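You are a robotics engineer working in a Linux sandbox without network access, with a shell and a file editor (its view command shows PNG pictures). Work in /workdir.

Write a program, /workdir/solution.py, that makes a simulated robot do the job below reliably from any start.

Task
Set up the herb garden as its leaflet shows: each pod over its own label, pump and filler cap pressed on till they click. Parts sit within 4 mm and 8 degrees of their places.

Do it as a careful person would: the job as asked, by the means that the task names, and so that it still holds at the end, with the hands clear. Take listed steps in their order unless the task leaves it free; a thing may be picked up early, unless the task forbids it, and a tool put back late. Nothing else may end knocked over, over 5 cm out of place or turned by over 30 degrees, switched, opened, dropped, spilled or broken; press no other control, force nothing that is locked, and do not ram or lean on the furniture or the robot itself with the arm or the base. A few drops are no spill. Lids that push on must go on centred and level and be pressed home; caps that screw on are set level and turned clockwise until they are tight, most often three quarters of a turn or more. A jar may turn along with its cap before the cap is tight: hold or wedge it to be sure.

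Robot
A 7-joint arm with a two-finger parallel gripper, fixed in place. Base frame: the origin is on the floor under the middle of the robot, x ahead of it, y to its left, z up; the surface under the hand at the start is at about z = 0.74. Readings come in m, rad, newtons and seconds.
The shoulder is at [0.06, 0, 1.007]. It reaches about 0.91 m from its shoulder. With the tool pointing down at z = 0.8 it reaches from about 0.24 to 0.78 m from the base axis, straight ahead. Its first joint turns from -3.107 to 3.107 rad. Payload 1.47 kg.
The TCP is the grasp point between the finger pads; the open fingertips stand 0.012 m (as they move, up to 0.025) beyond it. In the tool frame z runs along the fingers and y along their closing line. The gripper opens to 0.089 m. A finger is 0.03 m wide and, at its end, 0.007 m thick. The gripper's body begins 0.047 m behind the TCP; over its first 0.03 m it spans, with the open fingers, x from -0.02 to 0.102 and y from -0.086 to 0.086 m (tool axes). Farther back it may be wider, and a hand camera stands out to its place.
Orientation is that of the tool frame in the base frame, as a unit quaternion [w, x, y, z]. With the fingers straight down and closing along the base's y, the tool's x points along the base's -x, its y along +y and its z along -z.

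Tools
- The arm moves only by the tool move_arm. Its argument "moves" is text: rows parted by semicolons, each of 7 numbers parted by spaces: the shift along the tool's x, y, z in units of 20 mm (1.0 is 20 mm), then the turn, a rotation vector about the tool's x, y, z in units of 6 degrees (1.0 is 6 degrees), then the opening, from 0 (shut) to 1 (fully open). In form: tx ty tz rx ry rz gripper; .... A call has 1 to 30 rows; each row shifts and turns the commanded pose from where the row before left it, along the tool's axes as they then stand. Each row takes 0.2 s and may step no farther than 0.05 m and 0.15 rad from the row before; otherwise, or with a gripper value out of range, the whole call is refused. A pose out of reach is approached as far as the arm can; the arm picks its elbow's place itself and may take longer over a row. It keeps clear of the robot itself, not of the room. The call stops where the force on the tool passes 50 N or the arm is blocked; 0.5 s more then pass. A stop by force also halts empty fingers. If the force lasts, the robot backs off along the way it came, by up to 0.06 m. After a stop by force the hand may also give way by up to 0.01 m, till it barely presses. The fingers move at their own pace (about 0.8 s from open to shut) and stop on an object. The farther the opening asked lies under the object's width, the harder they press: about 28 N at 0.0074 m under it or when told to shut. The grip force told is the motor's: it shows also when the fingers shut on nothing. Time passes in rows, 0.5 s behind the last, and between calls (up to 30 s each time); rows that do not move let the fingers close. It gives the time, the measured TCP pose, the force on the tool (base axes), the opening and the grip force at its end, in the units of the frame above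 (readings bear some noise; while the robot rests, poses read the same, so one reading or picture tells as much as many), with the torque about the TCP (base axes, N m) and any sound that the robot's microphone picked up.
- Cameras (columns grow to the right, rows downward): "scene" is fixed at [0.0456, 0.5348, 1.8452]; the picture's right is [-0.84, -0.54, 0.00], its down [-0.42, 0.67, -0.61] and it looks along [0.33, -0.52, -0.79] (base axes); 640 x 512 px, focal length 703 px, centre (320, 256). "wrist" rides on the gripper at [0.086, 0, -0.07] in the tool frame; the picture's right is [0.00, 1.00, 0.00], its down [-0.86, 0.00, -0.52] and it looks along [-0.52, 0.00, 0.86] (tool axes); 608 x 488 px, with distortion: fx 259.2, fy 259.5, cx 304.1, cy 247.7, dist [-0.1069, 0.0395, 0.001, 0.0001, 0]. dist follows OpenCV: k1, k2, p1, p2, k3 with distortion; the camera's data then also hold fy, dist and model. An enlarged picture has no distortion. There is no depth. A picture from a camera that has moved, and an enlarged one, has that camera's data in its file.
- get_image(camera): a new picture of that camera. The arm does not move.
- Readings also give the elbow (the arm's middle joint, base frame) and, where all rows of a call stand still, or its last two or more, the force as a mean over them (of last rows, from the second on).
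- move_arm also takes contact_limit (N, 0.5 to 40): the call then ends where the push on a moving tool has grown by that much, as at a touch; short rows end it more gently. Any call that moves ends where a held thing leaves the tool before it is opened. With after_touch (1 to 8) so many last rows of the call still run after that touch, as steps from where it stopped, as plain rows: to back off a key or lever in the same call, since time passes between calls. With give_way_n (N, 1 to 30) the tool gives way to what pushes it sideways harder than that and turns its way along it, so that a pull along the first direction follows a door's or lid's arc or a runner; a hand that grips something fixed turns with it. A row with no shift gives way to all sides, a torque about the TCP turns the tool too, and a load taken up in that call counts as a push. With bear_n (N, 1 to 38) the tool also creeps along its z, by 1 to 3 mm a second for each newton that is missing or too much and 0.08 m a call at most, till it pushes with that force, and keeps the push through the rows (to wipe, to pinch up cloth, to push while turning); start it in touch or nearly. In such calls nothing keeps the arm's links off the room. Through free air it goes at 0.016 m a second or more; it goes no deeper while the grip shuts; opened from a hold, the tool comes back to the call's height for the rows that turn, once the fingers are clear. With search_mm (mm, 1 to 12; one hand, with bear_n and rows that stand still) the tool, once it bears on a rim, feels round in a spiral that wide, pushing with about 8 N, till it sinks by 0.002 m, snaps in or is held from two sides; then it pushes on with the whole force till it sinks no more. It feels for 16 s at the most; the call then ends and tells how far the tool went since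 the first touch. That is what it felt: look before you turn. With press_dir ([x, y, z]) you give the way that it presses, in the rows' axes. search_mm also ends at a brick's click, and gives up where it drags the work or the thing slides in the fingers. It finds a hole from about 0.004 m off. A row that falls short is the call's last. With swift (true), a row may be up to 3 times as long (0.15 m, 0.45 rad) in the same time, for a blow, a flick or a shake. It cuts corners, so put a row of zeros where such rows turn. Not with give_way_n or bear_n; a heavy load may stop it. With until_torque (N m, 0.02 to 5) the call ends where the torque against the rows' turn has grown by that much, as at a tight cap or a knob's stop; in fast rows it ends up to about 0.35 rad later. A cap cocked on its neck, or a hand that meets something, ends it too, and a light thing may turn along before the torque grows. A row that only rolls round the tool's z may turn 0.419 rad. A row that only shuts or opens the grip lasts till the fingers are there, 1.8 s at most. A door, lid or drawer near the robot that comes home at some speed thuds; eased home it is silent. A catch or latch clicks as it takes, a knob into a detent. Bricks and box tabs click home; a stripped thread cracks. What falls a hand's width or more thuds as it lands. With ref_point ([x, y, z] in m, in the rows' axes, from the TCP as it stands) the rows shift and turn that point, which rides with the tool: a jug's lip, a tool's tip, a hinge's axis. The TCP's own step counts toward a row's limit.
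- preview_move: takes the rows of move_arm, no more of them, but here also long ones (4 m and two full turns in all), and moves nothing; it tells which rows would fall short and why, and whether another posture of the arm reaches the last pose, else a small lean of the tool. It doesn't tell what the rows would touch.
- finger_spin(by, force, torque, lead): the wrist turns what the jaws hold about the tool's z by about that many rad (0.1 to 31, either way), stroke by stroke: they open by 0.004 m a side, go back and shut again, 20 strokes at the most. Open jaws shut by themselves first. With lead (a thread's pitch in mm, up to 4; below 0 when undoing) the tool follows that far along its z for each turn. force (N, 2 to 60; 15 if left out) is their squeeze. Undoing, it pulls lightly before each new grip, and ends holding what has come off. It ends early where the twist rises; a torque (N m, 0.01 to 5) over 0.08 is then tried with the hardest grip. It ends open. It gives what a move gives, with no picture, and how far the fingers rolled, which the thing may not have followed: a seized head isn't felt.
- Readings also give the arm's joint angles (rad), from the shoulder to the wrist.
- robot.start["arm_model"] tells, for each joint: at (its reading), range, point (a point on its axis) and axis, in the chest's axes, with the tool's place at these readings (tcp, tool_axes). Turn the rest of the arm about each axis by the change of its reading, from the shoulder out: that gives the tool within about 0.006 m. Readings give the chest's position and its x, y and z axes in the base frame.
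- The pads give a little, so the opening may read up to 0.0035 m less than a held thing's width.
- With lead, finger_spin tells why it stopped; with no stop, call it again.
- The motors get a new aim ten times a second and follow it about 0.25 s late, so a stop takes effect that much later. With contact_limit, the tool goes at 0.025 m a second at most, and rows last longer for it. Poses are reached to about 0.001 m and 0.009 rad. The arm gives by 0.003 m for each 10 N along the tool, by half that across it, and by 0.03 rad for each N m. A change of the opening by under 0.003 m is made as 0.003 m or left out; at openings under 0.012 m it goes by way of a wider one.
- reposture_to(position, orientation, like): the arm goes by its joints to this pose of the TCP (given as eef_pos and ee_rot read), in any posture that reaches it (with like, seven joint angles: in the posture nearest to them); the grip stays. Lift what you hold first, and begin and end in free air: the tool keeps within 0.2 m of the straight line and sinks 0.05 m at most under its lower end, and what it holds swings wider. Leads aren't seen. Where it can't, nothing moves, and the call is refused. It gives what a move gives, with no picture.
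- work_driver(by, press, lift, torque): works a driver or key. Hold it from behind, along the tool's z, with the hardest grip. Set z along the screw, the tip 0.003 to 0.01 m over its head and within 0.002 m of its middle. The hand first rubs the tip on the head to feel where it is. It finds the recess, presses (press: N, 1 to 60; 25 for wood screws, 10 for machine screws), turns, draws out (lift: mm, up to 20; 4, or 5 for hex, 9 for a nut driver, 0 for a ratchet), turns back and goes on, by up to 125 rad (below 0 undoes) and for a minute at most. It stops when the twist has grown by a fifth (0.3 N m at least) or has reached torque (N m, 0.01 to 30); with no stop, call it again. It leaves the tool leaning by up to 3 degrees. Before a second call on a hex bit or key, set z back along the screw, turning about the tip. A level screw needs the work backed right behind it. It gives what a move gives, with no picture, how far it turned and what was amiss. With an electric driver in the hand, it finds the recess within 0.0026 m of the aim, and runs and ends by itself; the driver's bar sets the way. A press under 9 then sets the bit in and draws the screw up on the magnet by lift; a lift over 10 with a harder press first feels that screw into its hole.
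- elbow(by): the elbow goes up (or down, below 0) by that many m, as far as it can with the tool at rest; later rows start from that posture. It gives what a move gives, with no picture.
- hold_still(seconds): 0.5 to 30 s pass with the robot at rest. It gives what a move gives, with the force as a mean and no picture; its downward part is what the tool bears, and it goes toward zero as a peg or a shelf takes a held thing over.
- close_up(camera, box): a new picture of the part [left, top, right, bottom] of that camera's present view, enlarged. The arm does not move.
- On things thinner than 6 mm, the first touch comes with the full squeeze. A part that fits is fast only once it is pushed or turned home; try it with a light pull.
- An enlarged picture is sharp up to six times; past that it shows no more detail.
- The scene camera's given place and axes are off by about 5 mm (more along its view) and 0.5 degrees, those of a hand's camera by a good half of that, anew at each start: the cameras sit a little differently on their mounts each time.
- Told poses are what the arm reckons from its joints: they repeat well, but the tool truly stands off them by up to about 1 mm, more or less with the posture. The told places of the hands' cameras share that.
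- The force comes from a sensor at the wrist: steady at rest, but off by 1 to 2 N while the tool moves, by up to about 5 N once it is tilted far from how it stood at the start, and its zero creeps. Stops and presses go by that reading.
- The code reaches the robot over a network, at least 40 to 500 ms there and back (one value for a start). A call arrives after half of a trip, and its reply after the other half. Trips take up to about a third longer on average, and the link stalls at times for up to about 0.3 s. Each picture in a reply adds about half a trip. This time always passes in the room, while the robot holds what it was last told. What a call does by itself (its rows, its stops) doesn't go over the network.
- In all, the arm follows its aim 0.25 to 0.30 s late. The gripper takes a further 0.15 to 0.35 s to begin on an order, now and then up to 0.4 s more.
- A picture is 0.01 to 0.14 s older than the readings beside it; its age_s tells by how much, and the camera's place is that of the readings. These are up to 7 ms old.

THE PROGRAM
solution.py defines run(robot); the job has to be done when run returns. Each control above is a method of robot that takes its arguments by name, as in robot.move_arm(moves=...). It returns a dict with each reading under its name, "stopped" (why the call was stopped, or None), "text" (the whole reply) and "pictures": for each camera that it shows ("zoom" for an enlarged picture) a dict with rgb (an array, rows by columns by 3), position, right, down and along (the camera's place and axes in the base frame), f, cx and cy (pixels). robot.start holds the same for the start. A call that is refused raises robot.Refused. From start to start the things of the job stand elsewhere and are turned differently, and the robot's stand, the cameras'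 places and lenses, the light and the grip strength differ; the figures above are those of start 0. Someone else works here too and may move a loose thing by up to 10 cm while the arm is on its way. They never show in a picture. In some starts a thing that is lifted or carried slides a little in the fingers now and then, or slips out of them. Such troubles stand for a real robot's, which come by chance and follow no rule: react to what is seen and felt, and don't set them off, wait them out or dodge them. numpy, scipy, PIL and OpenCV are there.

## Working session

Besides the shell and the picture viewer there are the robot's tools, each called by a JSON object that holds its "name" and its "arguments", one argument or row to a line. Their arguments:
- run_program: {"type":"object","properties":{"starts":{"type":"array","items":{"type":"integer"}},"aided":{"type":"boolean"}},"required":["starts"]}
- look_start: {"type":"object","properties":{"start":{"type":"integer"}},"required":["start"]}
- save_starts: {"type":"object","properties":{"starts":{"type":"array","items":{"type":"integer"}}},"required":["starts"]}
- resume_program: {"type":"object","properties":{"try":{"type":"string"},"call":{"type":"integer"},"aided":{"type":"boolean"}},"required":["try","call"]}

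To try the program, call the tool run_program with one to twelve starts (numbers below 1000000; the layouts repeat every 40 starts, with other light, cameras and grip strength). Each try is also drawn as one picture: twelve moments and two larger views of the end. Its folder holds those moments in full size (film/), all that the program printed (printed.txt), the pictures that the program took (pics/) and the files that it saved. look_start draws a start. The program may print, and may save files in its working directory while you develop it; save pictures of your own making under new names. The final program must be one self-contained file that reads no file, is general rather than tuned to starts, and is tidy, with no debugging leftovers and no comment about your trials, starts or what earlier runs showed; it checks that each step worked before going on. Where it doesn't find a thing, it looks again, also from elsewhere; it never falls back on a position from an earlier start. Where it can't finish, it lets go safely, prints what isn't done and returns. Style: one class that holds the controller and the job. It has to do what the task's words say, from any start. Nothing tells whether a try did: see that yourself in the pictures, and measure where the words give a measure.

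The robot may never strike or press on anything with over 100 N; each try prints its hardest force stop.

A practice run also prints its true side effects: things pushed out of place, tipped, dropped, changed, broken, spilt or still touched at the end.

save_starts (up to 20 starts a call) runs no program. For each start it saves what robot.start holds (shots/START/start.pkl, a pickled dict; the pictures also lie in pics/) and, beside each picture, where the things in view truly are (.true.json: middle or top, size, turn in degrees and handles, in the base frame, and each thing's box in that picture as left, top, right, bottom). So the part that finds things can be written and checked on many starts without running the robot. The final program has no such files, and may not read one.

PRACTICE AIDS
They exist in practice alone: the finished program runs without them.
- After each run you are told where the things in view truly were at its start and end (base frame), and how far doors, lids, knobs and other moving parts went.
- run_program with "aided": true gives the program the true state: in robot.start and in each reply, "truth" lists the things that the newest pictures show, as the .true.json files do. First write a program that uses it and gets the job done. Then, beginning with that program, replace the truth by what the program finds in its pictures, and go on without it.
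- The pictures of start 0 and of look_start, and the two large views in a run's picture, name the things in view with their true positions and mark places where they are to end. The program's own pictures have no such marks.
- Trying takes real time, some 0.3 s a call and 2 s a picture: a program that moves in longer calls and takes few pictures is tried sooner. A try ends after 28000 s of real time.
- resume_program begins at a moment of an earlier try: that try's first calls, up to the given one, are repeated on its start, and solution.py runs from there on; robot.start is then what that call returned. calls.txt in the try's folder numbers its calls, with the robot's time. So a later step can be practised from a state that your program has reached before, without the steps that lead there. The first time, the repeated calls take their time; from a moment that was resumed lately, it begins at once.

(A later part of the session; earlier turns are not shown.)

```bash
cd /workdir; ls; wc -l src/*; cat dev/build.sh
```

```text
__pycache__
dev
pics
runs
shots
solution.py
src
start0
  195 src/a_head.py
   15 src/b_class.py
  117 src/b_parts.py
  173 src/c_motion.py
  167 src/d_vision.py
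   59 src/e_plan.py
    0 src/f_job.py
  726 total
#!/bin/bash
# usage: dev/build.sh [hook]  -> solution.py
cd /workdir
cat src/a_head.py src/b_parts.py src/b_class.py src/c_motion.py src/d_vision.py src/e_plan.py src/f_job.py > solution.py
if [ -n "$1" ]; then cat dev/hook_$1.py >> solution.py; fi
python3 -m py_compile solution.py && wc -l solution.py
```

```bash
cd /workdir; cat src/a_head.py src/b_parts.py src/b_class.py
```

```text
"""Sets up the herb garden kit in the order of its leaflet.

Parts are found by fitting their outlines to pictures of the hand camera, which is first
calibrated on the tank and on the fingers. Grips and routes are chosen with a model of the
hand, the arm and the bench. Poses are 4 x 4 matrices; lengths are in metres.
"""
from itertools import product
from types import SimpleNamespace as Record

import cv2
import numpy as np
from numpy.linalg import inv, norm
from scipy.ndimage import gaussian_filter, maximum_filter
from scipy.spatial.transform import Rotation

UP = np.array([0.0, 0.0, 1.0])
DOWN = np.diag([-1.0, 1.0, -1.0, 1.0])
FULL_OPENING = 0.0888
BOARD_THICKNESS = 0.008
BOARD_LEVEL = 0.74 + BOARD_THICKNESS


def pose(shift=(0, 0, 0), turn=(0, 0, 0)):
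    """A pose from a shift and a rotation vector."""
    matrix = np.eye(4)
    matrix[:3, :3] = cv2.Rodrigues(np.array(turn, float))[0]
    matrix[:3, 3] = shift
    return matrix


def spin(degrees):
    return pose(turn=np.radians(degrees) * UP)


def pitch(degrees):
    return pose(turn=(0, np.radians(degrees), 0))


def raised(frame, height):
    return pose(height * UP) @ frame


def carry(frame, points):
    """Points of a frame, given in the frame's parent."""
    return np.asarray(points) @ frame[:3, :3].T + frame[:3, 3]


def turn_of(frame):
    return Rotation.from_matrix(frame[..., :3, :3]).as_rotvec()


def unit(vectors):
    return vectors / np.maximum(norm(vectors, axis=-1, keepdims=True), 1e-12)


def wrap(angle):
    return (angle + np.pi) % (2 * np.pi) - np.pi


def swing(start, end):
    """The rotation vector of the shortest turn from one direction to another."""
    axis = np.cross(start, end)
    return unit(axis) * np.arctan2(norm(axis), start @ end)


def tilt_of(frame):
    return np.degrees(np.arccos(np.clip(frame[2, 2], -1, 1)))


def box(xs, ys, zs):
    """A solid: its middle's pose, its half sizes and whether it is round about z."""
    low, high = np.sort(np.array([xs, ys, zs], float)).T
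    return pose((low + high) / 2), (high - low) / 2, False


def drum(radius, zs, x=0.0, y=0.0):
    return box((x - radius, x + radius), (y - radius, y + radius), zs)[:2] + (True,)


def placed(frame, solids):
    return [(frame @ middle, half, rounded) for middle, half, rounded in solids]


def distance(points, solids):
    """How far points lie outside the nearest of the solids; below zero inside."""
    nearest = np.full(points.shape[:-1], 1.0)
    for middle, half, rounded in solids:
        over = abs((points - middle[:3, 3]) @ middle[:3, :3])
        if rounded:
            over[..., 0], over[..., 1] = np.hypot(over[..., 0], over[..., 1]), -1
        over -= half
        gap = norm(np.maximum(over, 0), axis=-1) + np.minimum(over.max(-1), 0)
        nearest = np.minimum(nearest, gap)
    return nearest


def hidden(points, eye, solids):
    """Which points have one of the solids between them and the eye."""
    if not solids:
        return np.zeros(len(points), bool)
    middles, halves, rounded = (np.array(column) for column in zip(*solids))
    start = (points - middles[:, None, :3, 3]) @ middles[:, :3, :3]
    ray = (eye - points) @ middles[:, :3, :3] + 1e-9
    near, far = (-halves[:, None] - start) / ray, (halves[:, None] - start) / ray
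    enter, leave = np.minimum(near, far).max(2), np.maximum(near, far).min(2)
    square = (ray[..., :2] ** 2).sum(2)
    closest = -(start[..., :2] * ray[..., :2]).sum(2) / square
    inside = closest ** 2 - ((start[..., :2] ** 2).sum(2) - halves[:, :1] ** 2) / square
    chord = np.where(rounded[:, None], np.sqrt(np.maximum(inside, 0)), np.inf)
    enter, leave = np.maximum(enter, closest - chord), np.minimum(leave, closest + chord)
    return (np.maximum(enter, 0) + 0.001 / norm(eye - points, axis=1) < np.minimum(leave, 1)).any(0)


def balls(solids):
    """Balls (x, y, z, radius) that stand in for solids when clearances are worked out."""
    found = []
    for middle, half, rounded in solids:
        radius = half.min()
        steps = [np.linspace(radius - h, h - radius, 1 + int(np.ceil(
            2 * (h - radius) / max(1.5 * radius, 0.008) - 1e-6))) for h in half]
        inner = np.array(list(product(*steps)))
        if rounded:
            inner[:, :2] /= np.maximum(norm(inner[:, :2], axis=1, keepdims=True)
                                       / (half[0] - radius + 1e-9), 1)
        else:
            corners = np.array(list(product((-1, 1), repeat=3))) * (half - radius / 5)
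            found.append(np.c_[carry(middle, corners), np.full(8, radius / 5)])
        found.append(np.c_[carry(middle, inner), np.full(len(inner), radius)])
    return np.vstack(found)


def tip_reach(opening):
    """How far the fingertips stand beyond the TCP; the fingers swing on 55 mm links."""
    return np.sqrt(0.055 ** 2 - (0.0355 - (FULL_OPENING - opening) / 2) ** 2) - 0.0298


def finger_solids(opening):
    tip, solids = tip_reach(opening), []
    knuckle = np.array([0.046 + 0.39 * opening, -0.036 - 0.35 * opening])
    for side in (-1, 1):
        face = side * opening / 2
        solids += [box((-0.0155, 0.0155), (face, face + side * 0.007), (tip - 0.039, tip)),
                   box((-0.009, 0.009), (face + side * 0.006, face + side * 0.014),
                       (tip - 0.039, tip - 0.008)),
                   box((-0.014, 0.014), (face + side * 0.003, face + side * 0.018),
                       (tip - 0.06, tip - 0.038)),
                   box((-0.007, 0.007), (face + side * 0.014, side * (knuckle[0] + 0.007)),
                       (knuckle[1] - 0.012, (knuckle[1] + tip - 0.03) / 2))]
    return solids


HAND_BODY = [box((-0.027, 0.027), (-0.051, 0.051), (-0.1, -0.047)),
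             box((-0.036, 0.036), (-0.05, 0.05), (-0.15, -0.095)),
             box((-0.057, -0.03), (-0.022, 0.022), (-0.12, -0.08)),
             drum(0.04, (-0.29, -0.13))]
HAND_CAMERA = [box((0.076, 0.108), (-0.014, 0.014), (-0.098, -0.061)),
               box((0.04, 0.085), (-0.008, 0.008), (-0.125, -0.09))]


def line(start, end, shade=0, count=10):
    """Samples of an edge: place, direction, and shade (1: brighter to its left, -1: darker)."""
    start, end = np.array(start, float), np.array(end, float)
    places = start + np.outer(np.linspace(0.08, 0.92, count), end - start)
    return np.c_[places, np.tile(unit(end - start), (count, 1)), np.full(count, shade)]


def rectangle(xs, ys, z, shade=0, spacing=0.008):
    corners = np.array([(xs[0], ys[0], z), (xs[1], ys[0], z), (xs[1], ys[1], z), (xs[0], ys[1], z)])
    return np.vstack([line(a, b, shade, max(5, int(norm(b - a) / spacing)))
                      for a, b in zip(corners, np.roll(corners, -1, 0))])


def circle(radius, z, shade=0, x=0.0, y=0.0, count=40):
    angle = np.arange(count) * 2 * np.pi / count
    cos, sin, one = np.cos(angle), np.sin(angle), np.ones(count)
    return np.c_[x + radius * cos, y + radius * sin, z * one, -sin, cos, 0 * one, shade * one]


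def flanks(profile, eye):
    """Samples of the lines along which a round part's sides turn away from the eye."""
    samples, bearing = [np.empty((0, 7))], np.arctan2(eye[1], eye[0])
    for (r0, z0), (r1, z1) in zip(profile, profile[1:]):
        cos = (r0 + (r1 - r0) * (eye[2] - z0) / max(z1 - z0, 1e-9)) / np.hypot(eye[0], eye[1])
        if z1 - z0 > 0.004 and abs(cos) < 1:
            for angle in (bearing - np.arccos(cos), bearing + np.arccos(cos)):
                out = np.array([np.cos(angle), np.sin(angle), 0])
                samples.append(line(r0 * out + z0 * UP, r1 * out + z1 * UP, 0, 2 + int((z1 - z0) / 0.004)))
    return np.vstack(samples)


def tints(colours):
    """Warmth, greenness and lightness; the first two hardly change with the amount of light."""
    return np.log(colours + 6) @ np.float32([[1, -0.68, 1 / 3], [0, 1, 1 / 3], [-1, -0.32, 1 / 3]])


def grip(point, width, depth, lean=0, side=0.0, turn=0, cost=0.0):
    """A hold with a point of the part so deep between the pads and so far off their middle."""
    tool = (pose(point) @ spin(turn) @ pitch(lean) @ DOWN
            @ pose((side, 0, depth - tip_reach(width))))
    return Record(tool=tool, point=np.array(point), width=width,
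                  cost=cost + abs(lean) / 40 + abs(side) / 0.05)


def leaning_grips(height, width, cost=0.0):
    return [grip((0, 0, height), width, depth, sign * lean, side, cost=cost)
            for lean, sign in product(range(15, 136, 15), (1, -1))
            for depth, side in ((0.008, 0), (0.007, 0.009), (0.007, -0.009))]


def angular(solids, edges, tint, grips=(), turns=(0,)):
    """A part made of blocks."""
    middle = np.average([solid[0][:3, 3] for solid in solids], 0, [solid[1].prod() for solid in solids])
    edges = np.vstack(edges)
    return Record(solids=solids, core=solids, profile=[], edges=edges, tint=tint, turns=turns,
                  grips=sorted(grips, key=lambda hold: hold.cost), middle=middle,
                  radius=norm(edges[:, :3] - middle, axis=1).max())


def turned(profile, rings, tint, grips):
    """A part that is round about its z, from radii and heights in millimetres."""
    profile, solids, core = np.array(profile) / 1000, [], []
    for (r0, z0), (r1, z1) in zip(profile, profile[1:]):
        if z1 > z0:
            solids.append(drum(max(r0, r1), (z0, z1)))
            cuts = np.linspace((r0, z0), (r1, z1), 2 + int(min(abs(r1 - r0), z1 - z0) / 0.001))
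            core += [drum(min(a[0], b[0]) - 0.0002, (a[1], b[1])) for a, b in zip(cuts, cuts[1:])]
    shape = angular(solids, [circle(r / 1000, z / 1000, count=int(12 + 1.5 * r)) for r, z in rings],
                    tint, grips, range(0, 360, 15))
    shape.profile, shape.core = profile, core
    return shape


def pod(tint):
    return turned([(10.3, 0), (15, 30), (15, 55)], [(10.3, 0), (15, 55), (12.9, 55)], tint,
                  [grip((0, 0, 0.049), 0.03, 0.006)] + leaning_grips(0.048, 0.03)
                  + leaning_grips(0.036, 0.03, 1.0))


# Colours: the middle and the half range of warmth, greenness and lightness beside the board's.
BLACK = (-0.05, 0, -2.0), (0.3, 0.12, 1.45)
WHITE = (0, 0, 0.3), (0.2, 0.03, 0.9)

# The kit, in the tank's frame: the origin lies under the tank's middle, x points to its socket.
PEG, CUP, NECK, SOCKET = (-0.018, -0.095), (0.026, -0.116), (-0.02, -0.112), (0.072, 0.0)
HOLES = (0.095, 0.025, -0.045)
SHAPES = {
    "tank": angular(
        [box((-0.055, 0.055), (-0.15, 0.15), (0, 0.008)), box((0.054, 0.09), (-0.018, 0.018), (0, 0.059)),
         box((-0.055, -0.048), (-0.15, 0.15), (0, 0.059)), box((0.048, 0.055), (-0.15, 0.15), (0, 0.059)),
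         box((-0.055, 0.055), (-0.15, -0.143), (0, 0.059)), box((-0.055, 0.055), (0.143, 0.15), (0, 0.059)),
         drum(0.0135, (0, 0.03), *CUP)],
        [rectangle((-0.055, 0.055), (-0.15, 0.15), 0.0595, 1),
         rectangle((-0.0515, 0.0515), (-0.1465, 0.1465), 0.0595, -1),
         rectangle((-0.055, 0.055), (-0.15, 0.15), 0, spacing=0.02),
         rectangle((0.0627, 0.0813), (-0.0093, 0.0093), 0.06, -1),
         rectangle((0.054, 0.09), (-0.018, 0.018), 0.06)[:15], circle(0.0105, 0.03, -1, *CUP, 20)], WHITE),
    "deck": angular(
        [box((-0.0505, 0.0505), (-0.1455, 0.1455), (0, 0.006)), drum(0.012, (0, 0.014), *NECK),
         box((-0.0435, -0.0365), (-0.03, 0.01), (0, 0.026))],
        [rectangle((-0.0505, 0.0505), (-0.1455, 0.1455), 0.006), circle(0.009, 0.014, -1, *NECK, 24),
         circle(0.005, 0.006, 0, *CUP, 12)] + [circle(0.0208, 0.006, 0, 0, y, 30) for y in HOLES],
        ((-0.08, 0.052, 0), (0.2, 0.03, 0.9)),
        [grip((-0.04, -0.01, height), 0.007, 0.007, lean, turn=turn, cost=cost)
         for height, cost in ((0.016, 0), (0.021, 0.6)) for turn in (90, 270) for lean in (0, 15, -15)]),
    "lamp": angular(
        [box((-0.093, -0.053), (-0.11, 0.11), (0, 0.016)), box((-0.053, -0.015), (-0.012, 0.012), (0, 0.016)),
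         box((-0.015, 0.015), (-0.015, 0.015), (0, 0.028))],
        [rectangle((-0.093, -0.053), (-0.11, 0.11), z) for z in (0, 0.016)]
        + [rectangle((-0.015, 0.015), (-0.015, 0.015), z, spacing=0.004) for z in (0, 0.028)]
        + [line((-0.053, y, z), (-0.015, y, z)) for y in (-0.012, 0.012) for z in (0, 0.016)], WHITE,
        [grip(point, width, 0.005, lean, turn=turn + flip, cost=cost)
         for point, width, turn, cost in (((-0.034, 0, 0.008), 0.024, 0, 0), ((-0.073, 0.032, 0.008), 0.04, 90, 1),
                                          ((-0.073, -0.032, 0.008), 0.04, 90, 1))
         for flip in (0, 180) for lean in (0, 15, -15)]),
    "post": angular(
        [box((-0.009, 0.009), (-0.009, 0.009), (0, 0.19))],
        [rectangle((-0.0075, 0.0075), (-0.0075, 0.0075), z, spacing=0.002) for z in (0, 0.19)]
        + [line((x, y, 0), (x, y, 0.19), count=16) for x, y in product((-0.0085, 0.0085), repeat=2)],
        ((0.05, 0, 0), (0.25, 0.04, 0.9)),
        [grip((0, 0, 0.175), 0.018, 0.015)] + leaning_grips(0.17, 0.018), range(0, 360, 90)),
    "pump": turned([(15, 0), (15, 28), (4, 28), (4, 36)], [(15, 0), (14.5, 28), (4, 36)], BLACK,
                   [grip((0, 0, 0.02), 0.03, 0.008)] + leaning_grips(0.02, 0.03)),
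    "float": turned([(8.4, 0), (9.8, 3), (9.8, 26.5), (3, 31), (3, 78)],
                    [(8.4, 0), (9.8, 3), (9.8, 26.5), (3, 78)], ((1.05, -0.55, 0), (0.55, 0.3, 2)),
                    [grip((0, 0, 0.07), 0.006, 0.007)] + leaning_grips(0.07, 0.006)
                    + leaning_grips(0.018, 0.0196, 1.0)),
    "basket": turned([(14.5, 0), (20, 38), (26, 38), (26, 40), (20, 40), (20, 50)],
                     [(14.5, 0), (26, 38), (26, 40), (20, 50), (17, 50)], BLACK,
                     [grip((0, 0, 0.046), 0.04, 0.0045)] + leaning_grips(0.039, 0.052, 0.3)),
    "basil": pod(((0.22, 0.5, 0), (0.4, 0.3, 2))),
    "sage": pod(((-0.12, -0.33, 0), (0.35, 0.17, 2))),
    "dill": pod(((1.25, 0.17, 0), (0.55, 0.15, 2))),
    "dome": turned([(24, 0), (24, 22), (21, 29), (12, 31)], [(24, 0), (24, 22), (21, 29)],
                   ((-0.1, 0.085, 0.2), (0.3, 0.055, 1)),
                   [grip((0, 0, 0.015), 0.048, 0.007)] + leaning_grips(0.017, 0.048)),
    "cap": turned([(16, 0), (16, 14), (14, 16)], [(16, 0), (16, 14), (14, 16)], ((-0.85, 0.16, 0), (0.45, 0.17, 2)),
                  [grip((0, 0, 0.01), 0.032, 0.006)] + leaning_grips(0.012, 0.032)),
}
BOARD = box((-0.25, 0.13), (-0.37, 0.37), (-BOARD_THICKNESS, 0))
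TABLE = box((-0.8, 0.6), (-1.2, 1.2), (-0.1, -BOARD_THICKNESS))
POST_STAND = pose((-0.1, -0.2, 0))
STAND_BLOCK = placed(POST_STAND, [box((-0.018, 0.018), (-0.018, 0.018), (0, 0.024))])[0]
LEAFLET = placed(pose((0.193, 0.03, -BOARD_THICKNESS)) @ pitch(26),
                 [box((0, 0.03), (-0.212, 0.212), (-0.02, 0.3))])[0]
SURROUNDINGS = [box((0.19, 0.6), (-1, 1), (0, 0.1)), box((-0.3, 0.6), (0.4, 1), (0, 0.08)),
                box((-0.3, 0.6), (-1, -0.44), (0, 0.1))]
ROBOT_COLUMN = [drum(0.07, (0.6, 0.9), 0.06), drum(0.095, (0.88, 1.07), 0.06)]
UNEXPLORED = box((0.15, 1), (-1, 1), (0.6, 0.96))

# How far a fit may shift (m) and turn (rad) a part, along and about its axes.
ANY_WAY = (0.01, 0.01, 0.01, 0.3, 0.3, 0.3)
LEVEL = (0.01, 0.01, 0.0005, 0.001, 0.001, 0.1)

Setback = RuntimeError


class HerbGarden:
    """The controller and the job."""

    def __init__(self, robot):
        self.robot = robot
        self.clicked = False
        self.opening = FULL_OPENING
        self.held = self.in_hand = self.bench = None
        self.parts = []
        self.correction, self.balance = np.eye(4), np.zeros(3, np.float32)
        self.note(robot.start)
```

```bash
cd /workdir; cat src/c_motion.py src/e_plan.py
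```

```text
    # ---- The arm ----

    def note(self, reply):
        """Takes over the readings of a reply."""
        w, x, y, z = reply["ee_rot"]
        self.tool = pose(reply["eef_pos"], Rotation.from_quat([x, y, z, w]).as_rotvec())
        self.joints = np.array(reply["joint angles"])
        self.width = reply["width"]
        self.force = np.array(reply["wrist_force"])
        self.clicked |= any(sound in str(reply.get("heard")) for sound in ("snap", "click"))
        return reply

    def chain(self, joints):
        """The tool's poses and the joints' places and axes for rows of joint angles."""
        model = self.robot.start["arm_model"]
        frames = np.tile(pose(self.robot.start["chest position"]), (len(joints), 1, 1))
        places, axes = [], []
        for point, axis, angle in zip(np.array(model["point"]), np.array(model["axis"]),
                                      (joints - model["at"]).T):
            places.append(frames[:, :3, :3] @ point + frames[:, :3, 3])
            axes.append(frames[:, :3, :3] @ axis)
            step = np.tile(np.eye(4), (len(joints), 1, 1))
            step[:, :3, :3] = Rotation.from_rotvec(np.outer(angle, axis)).as_matrix()
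            step[:, :3, 3] = point - step[:, :3, :3] @ point
            frames = frames @ step
        tool = pose(model["tcp"], Rotation.from_matrix(np.array(model["tool_axes"]).T).as_rotvec())
        return frames @ tool, np.stack(places, 1), np.stack(axes, 1)

    def postures(self, tools):
        """Joint angles with the elbow on top for tool poses, and how much room the joints keep."""
        bearing = np.arctan2(tools[:, 1, 3], tools[:, 0, 3] - 0.06)
        heading = np.array([self.heading(tool)[0] for tool in tools])
        joints = np.tile([0.0, 0.2, 0.0, 1.6, 0.0, 1.35, 0.0], (len(tools), 1))
        joints[:, 0], joints[:, 6] = bearing, wrap(np.pi + bearing - heading)
        for _ in range(25):
            reached, places, axes = self.chain(joints)
            error = np.c_[tools[:, :3, 3] - reached[:, :3, 3],
                          0.3 * turn_of(tools @ inv(reached))]
            lever = np.cross(axes, reached[:, None, :3, 3] - places)
            slope = np.concatenate([lever, 0.3 * axes], 2)
            slope[:, 2] = 0
            step = (slope @ np.linalg.solve(slope.transpose(0, 2, 1) @ slope + 1e-4 * np.eye(6),
                                            error[..., None]))[..., 0]
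            joints += step / np.maximum(abs(step).max(1, keepdims=True) / 0.4, 1)
            joints[:, 3] = np.maximum(joints[:, 3], 0.35)
        joints[:, 6] = wrap(joints[:, 6])
        low, high = np.array(self.robot.start["arm_model"]["range"]).T
        low[3], low[5] = 0.58, 0.15
        room = np.minimum(joints - low, high - joints).min(1)
        return joints, np.where(norm(error, axis=1) < 0.002, room, -1.0)

    @staticmethod
    def heading(tool):
        """A tool pose's turn about the vertical, and the lean that follows it."""
        lean = swing(-UP, tool[:3, 2])
        return turn_of(pose(turn=-lean) @ tool @ DOWN)[2], lean

    def arm_clearance(self, joints, solids):
        places = self.chain(joints)[1]
        share = np.linspace(0, 1, 7)[:, None]
        forearm = places[:, None, 3] * (1 - share) + places[:, None, 5] * share
        return distance(forearm, solids).min(1) - 0.06

    @staticmethod
    def gaps(tools, shape, solids):
        """The gap between balls that ride with the tool and each solid, for each tool pose."""
        points = shape[:, :3] @ tools[:, :3, :3].transpose(0, 2, 1) + tools[:, None, :3, 3]
        hubs, reach = points.mean(1), norm(shape[:, :3] - shape[:, :3].mean(0), axis=1) + shape[:, 3]
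        gaps = np.full((len(tools), len(solids)), 0.03)
        for column, solid in enumerate(solids):
            near = distance(hubs, [solid]) < reach.max() + 0.03
            gaps[near, column] = (distance(points[near], [solid]) - shape[:, 3]).min(1, initial=0.03)
        return gaps

    def send(self, tools, opening=None, rests=0, **options):
        """Moves through tool poses, one a row; gives why the arm stopped, if it did."""
        if opening is not None:
            self.opening = float(np.clip(opening, 0, FULL_OPENING))
        steps = [inv(a) @ b for a, b in zip([self.tool] + tools, tools)] + [np.eye(4)] * rests
        rows = [" ".join(f"{value:.4f}" for value in [*step[:3, 3] / 0.02, *turn_of(step) / np.radians(6),
                                                      self.opening / FULL_OPENING]) for step in steps]
        for first in range(0, len(rows), 30):
            reply = self.note(self.robot.move_arm(moves="; ".join(rows[first:first + 30]), **options))
            if reply["stopped"] or "out of reach" in reply["text"]:
                return reply["stopped"] or "out of reach"
        return None

    def between(self, start, end, stride, whole_turns=0):
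        """Evenly spaced tool poses from one pose to another."""
        (first, first_lean), (last, last_lean) = self.heading(start), self.heading(end)
        turn = wrap(last - first) + 2 * np.pi * whole_turns
        shift = end[:3, 3] - start[:3, 3]
        count = int(max(norm(shift) / stride, (abs(turn) + norm(last_lean - first_lean)) / 0.135)) + 1
        return [pose(start[:3, 3] + share * shift, first_lean + share * (last_lean - first_lean))
                @ pose(turn=(first + share * turn) * UP) @ DOWN
                for share in np.arange(1, count + 1) / count]

    def straight(self, goal, stride=0.02, **options):
        return self.send(self.between(self.tool, goal, stride), **options)

    def settle(self, goal, within=0.0003):
        """Takes out what is left of the pose's error after a move."""
        for _ in range(3):
            error = inv(self.tool) @ goal
            if norm(error[:3, 3]) < within and norm(turn_of(error)) < 8 * within:
                break
            if self.straight(goal, rests=1):
                break

    def set_fingers(self, opening):
        self.send([], opening, rests=1)

    def within_reach(self, tool):
        """A pose, shifted towards the middle of the arm's range as far as it takes to reach it."""
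        outward = tool[:3, 3] * (1, 1, 0)
        way = unit(outward) * np.sign(0.45 - norm(outward))
        tools = np.array([pose(way * shift) @ tool for shift in np.arange(0, 0.25, 0.015)])
        return tools[np.minimum(self.postures(tools)[1], 0.08).argmax()]

    def routes(self, goal):
        """Ways up, across and down to a pose, the lowest first."""
        start = self.tool
        joints = self.postures(np.array([start, goal]))[0]
        roll = self.joints[6] + wrap(joints[0, 6] - self.joints[6])
        turn = joints[1, 0] - joints[0, 0] - joints[1, 6] + roll
        shortest = wrap(self.heading(goal)[0] - self.heading(start)[0])
        whole_turns = round((turn - shortest) / (2 * np.pi))
        stride = 0.04 if self.held is None else 0.025
        lowest = max(start[2, 3], goal[2, 3])
        for height in np.arange(lowest, max(lowest + 0.01, 1.25), 0.03):
            corners = [self.within_reach(raised(end, height - end[2, 3])) for end in (start, goal)]
            yield (self.between(start, corners[0], stride) + corners[:1]
                   + self.between(*corners, stride, whole_turns) + corners[1:]
                   + self.between(corners[1], goal, stride))

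    def clear_route(self, goal, opening):
        """The lowest route to a pose that keeps well clear of everything."""
        solids = self.obstacles()
        shape = finger_solids(self.width) + HAND_BODY + HAND_CAMERA
        if self.held is None:
            shape += finger_solids(opening)
        else:
            shape += placed(self.in_hand, SHAPES[self.held.kind].solids)
        shape = balls(shape)
        ends = self.gaps(np.array([self.tool, goal]), shape, solids).min()
        wanted, best = min(0.02, ends - 0.001), (-np.inf, None)
        for route in self.routes(goal):
            tools = np.array(route)
            halves = tools.copy()
            halves[1:, :3, 3] = (tools[1:, :3, 3] + tools[:-1, :3, 3]) / 2
            gap = self.gaps(np.concatenate([tools, halves]), shape, solids).min()
            if gap <= best[0]:
                continue
            joints, room = self.postures(tools)
            gap = min(gap, self.arm_clearance(joints, solids[len(ROBOT_COLUMN):]).min())
            gap -= 0.01 * (room.min() < -0.05)
            if gap > best[0]:
                best = gap, route
            if gap >= wanted:
                break
        if best[0] < min(0.002, wanted):
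            raise Setback("no clear route")
        return best[1]

    def travel(self, goal, opening=None):
        opening = self.opening if opening is None else opening
        for _ in range(3):
            stopped = self.send(self.clear_route(goal, opening), opening, rests=1)
            if stopped != "out of reach":
                break
        if stopped or norm(self.tool[:3, 3] - goal[:3, 3]) > 0.01:
            raise Setback(f"the arm did not get there ({stopped})")

    # ---- Choosing grips ----

    def obstacles(self, but=None):
        if self.bench is None:
            return ROBOT_COLUMN + [UNEXPLORED]
        solids = ROBOT_COLUMN + placed(self.bench, [BOARD, TABLE, STAND_BLOCK, LEAFLET])
        for part in self.parts:
            if part is not but and part is not self.held and part.frame is not None:
                solids += placed(part.frame, SHAPES[part.kind].solids)
        return solids

    def costs(self, tools, width, play, solids):
        """How bad tool poses are for taking or leaving a part; endless where the hand cannot go."""
        body = balls(HAND_BODY + HAND_CAMERA)
        shape = np.vstack([balls(finger_solids(width) + finger_solids(width + 2 * play)), body])
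        costs = np.full(len(tools), np.inf)
        free = np.flatnonzero(self.gaps(tools, shape, placed(self.bench, [TABLE])).min(1) > 0.001)
        if len(free):
            gaps = np.min([self.gaps(tools[free] @ pose(-back * UP), shape, solids)
                           for back in (0, 0.025, 0.05)], 0)
            free, gaps = free[gaps.min(1) > 0.001], gaps[gaps.min(1) > 0.001]
        if len(free):
            joints, room = self.postures(tools[free])
            arm = self.arm_clearance(joints, solids[len(ROBOT_COLUMN):])
            beside = self.gaps(tools[free], body, placed(self.bench, SURROUNDINGS))
            costs[free] = (((1 - np.minimum(gaps / 0.012, 1)) ** 2).sum(1)
                           + np.clip(-beside / 0.02, 0, 3).sum(1) + 5 * np.maximum(0.35 - room, 0)
                           + (1 + tools[free, 2, 2]) + np.where((room > 0.03) & (arm > 0.01), 0, np.inf))
        return costs

    def way_to_leave(self, part, in_hand, width, seat, drops):
        """The cheapest tool pose for leaving a part at a seat, and the height it is let go at."""
        options = [(seat @ spin(turn) @ inv(in_hand), drop)
                   for turn in SHAPES[part.kind].turns for drop in drops]
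        tools = np.array([raised(tool, drop) for tool, drop in options])
        costs = self.costs(tools, width, 0.003, self.obstacles(part))
        costs += np.array([drop / 0.015 for _, drop in options])
        best = costs.argmin()
        return Record(cost=costs[best], tool=options[best][0], drop=options[best][1])

    def ways_to_take(self, part):
        """The cheapest tool pose for each grip that can take a part where it is."""
        shape = SHAPES[part.kind]
        for hold in shape.grips:
            tools = np.array([part.frame @ spin(turn) @ hold.tool for turn in shape.turns])
            costs = self.costs(tools, hold.width, 0.005, self.obstacles(part))
            yield Record(cost=hold.cost + costs.min(), tool=tools[costs.argmin()], hold=hold)

    def plan(self, part, seat, drops):
        """The cheapest way to take a part so that it can be left at a seat, if there is one."""
        best = Record(cost=np.inf)
        for way in self.ways_to_take(part):
            if way.hold.cost + 1 > best.cost:
                break
            if way.cost < best.cost:
                way.cost += self.way_to_leave(part, inv(way.hold.tool), way.hold.width, seat, drops).cost
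                best = min(best, way, key=lambda option: option.cost)
        return best if best.cost < np.inf else None
```

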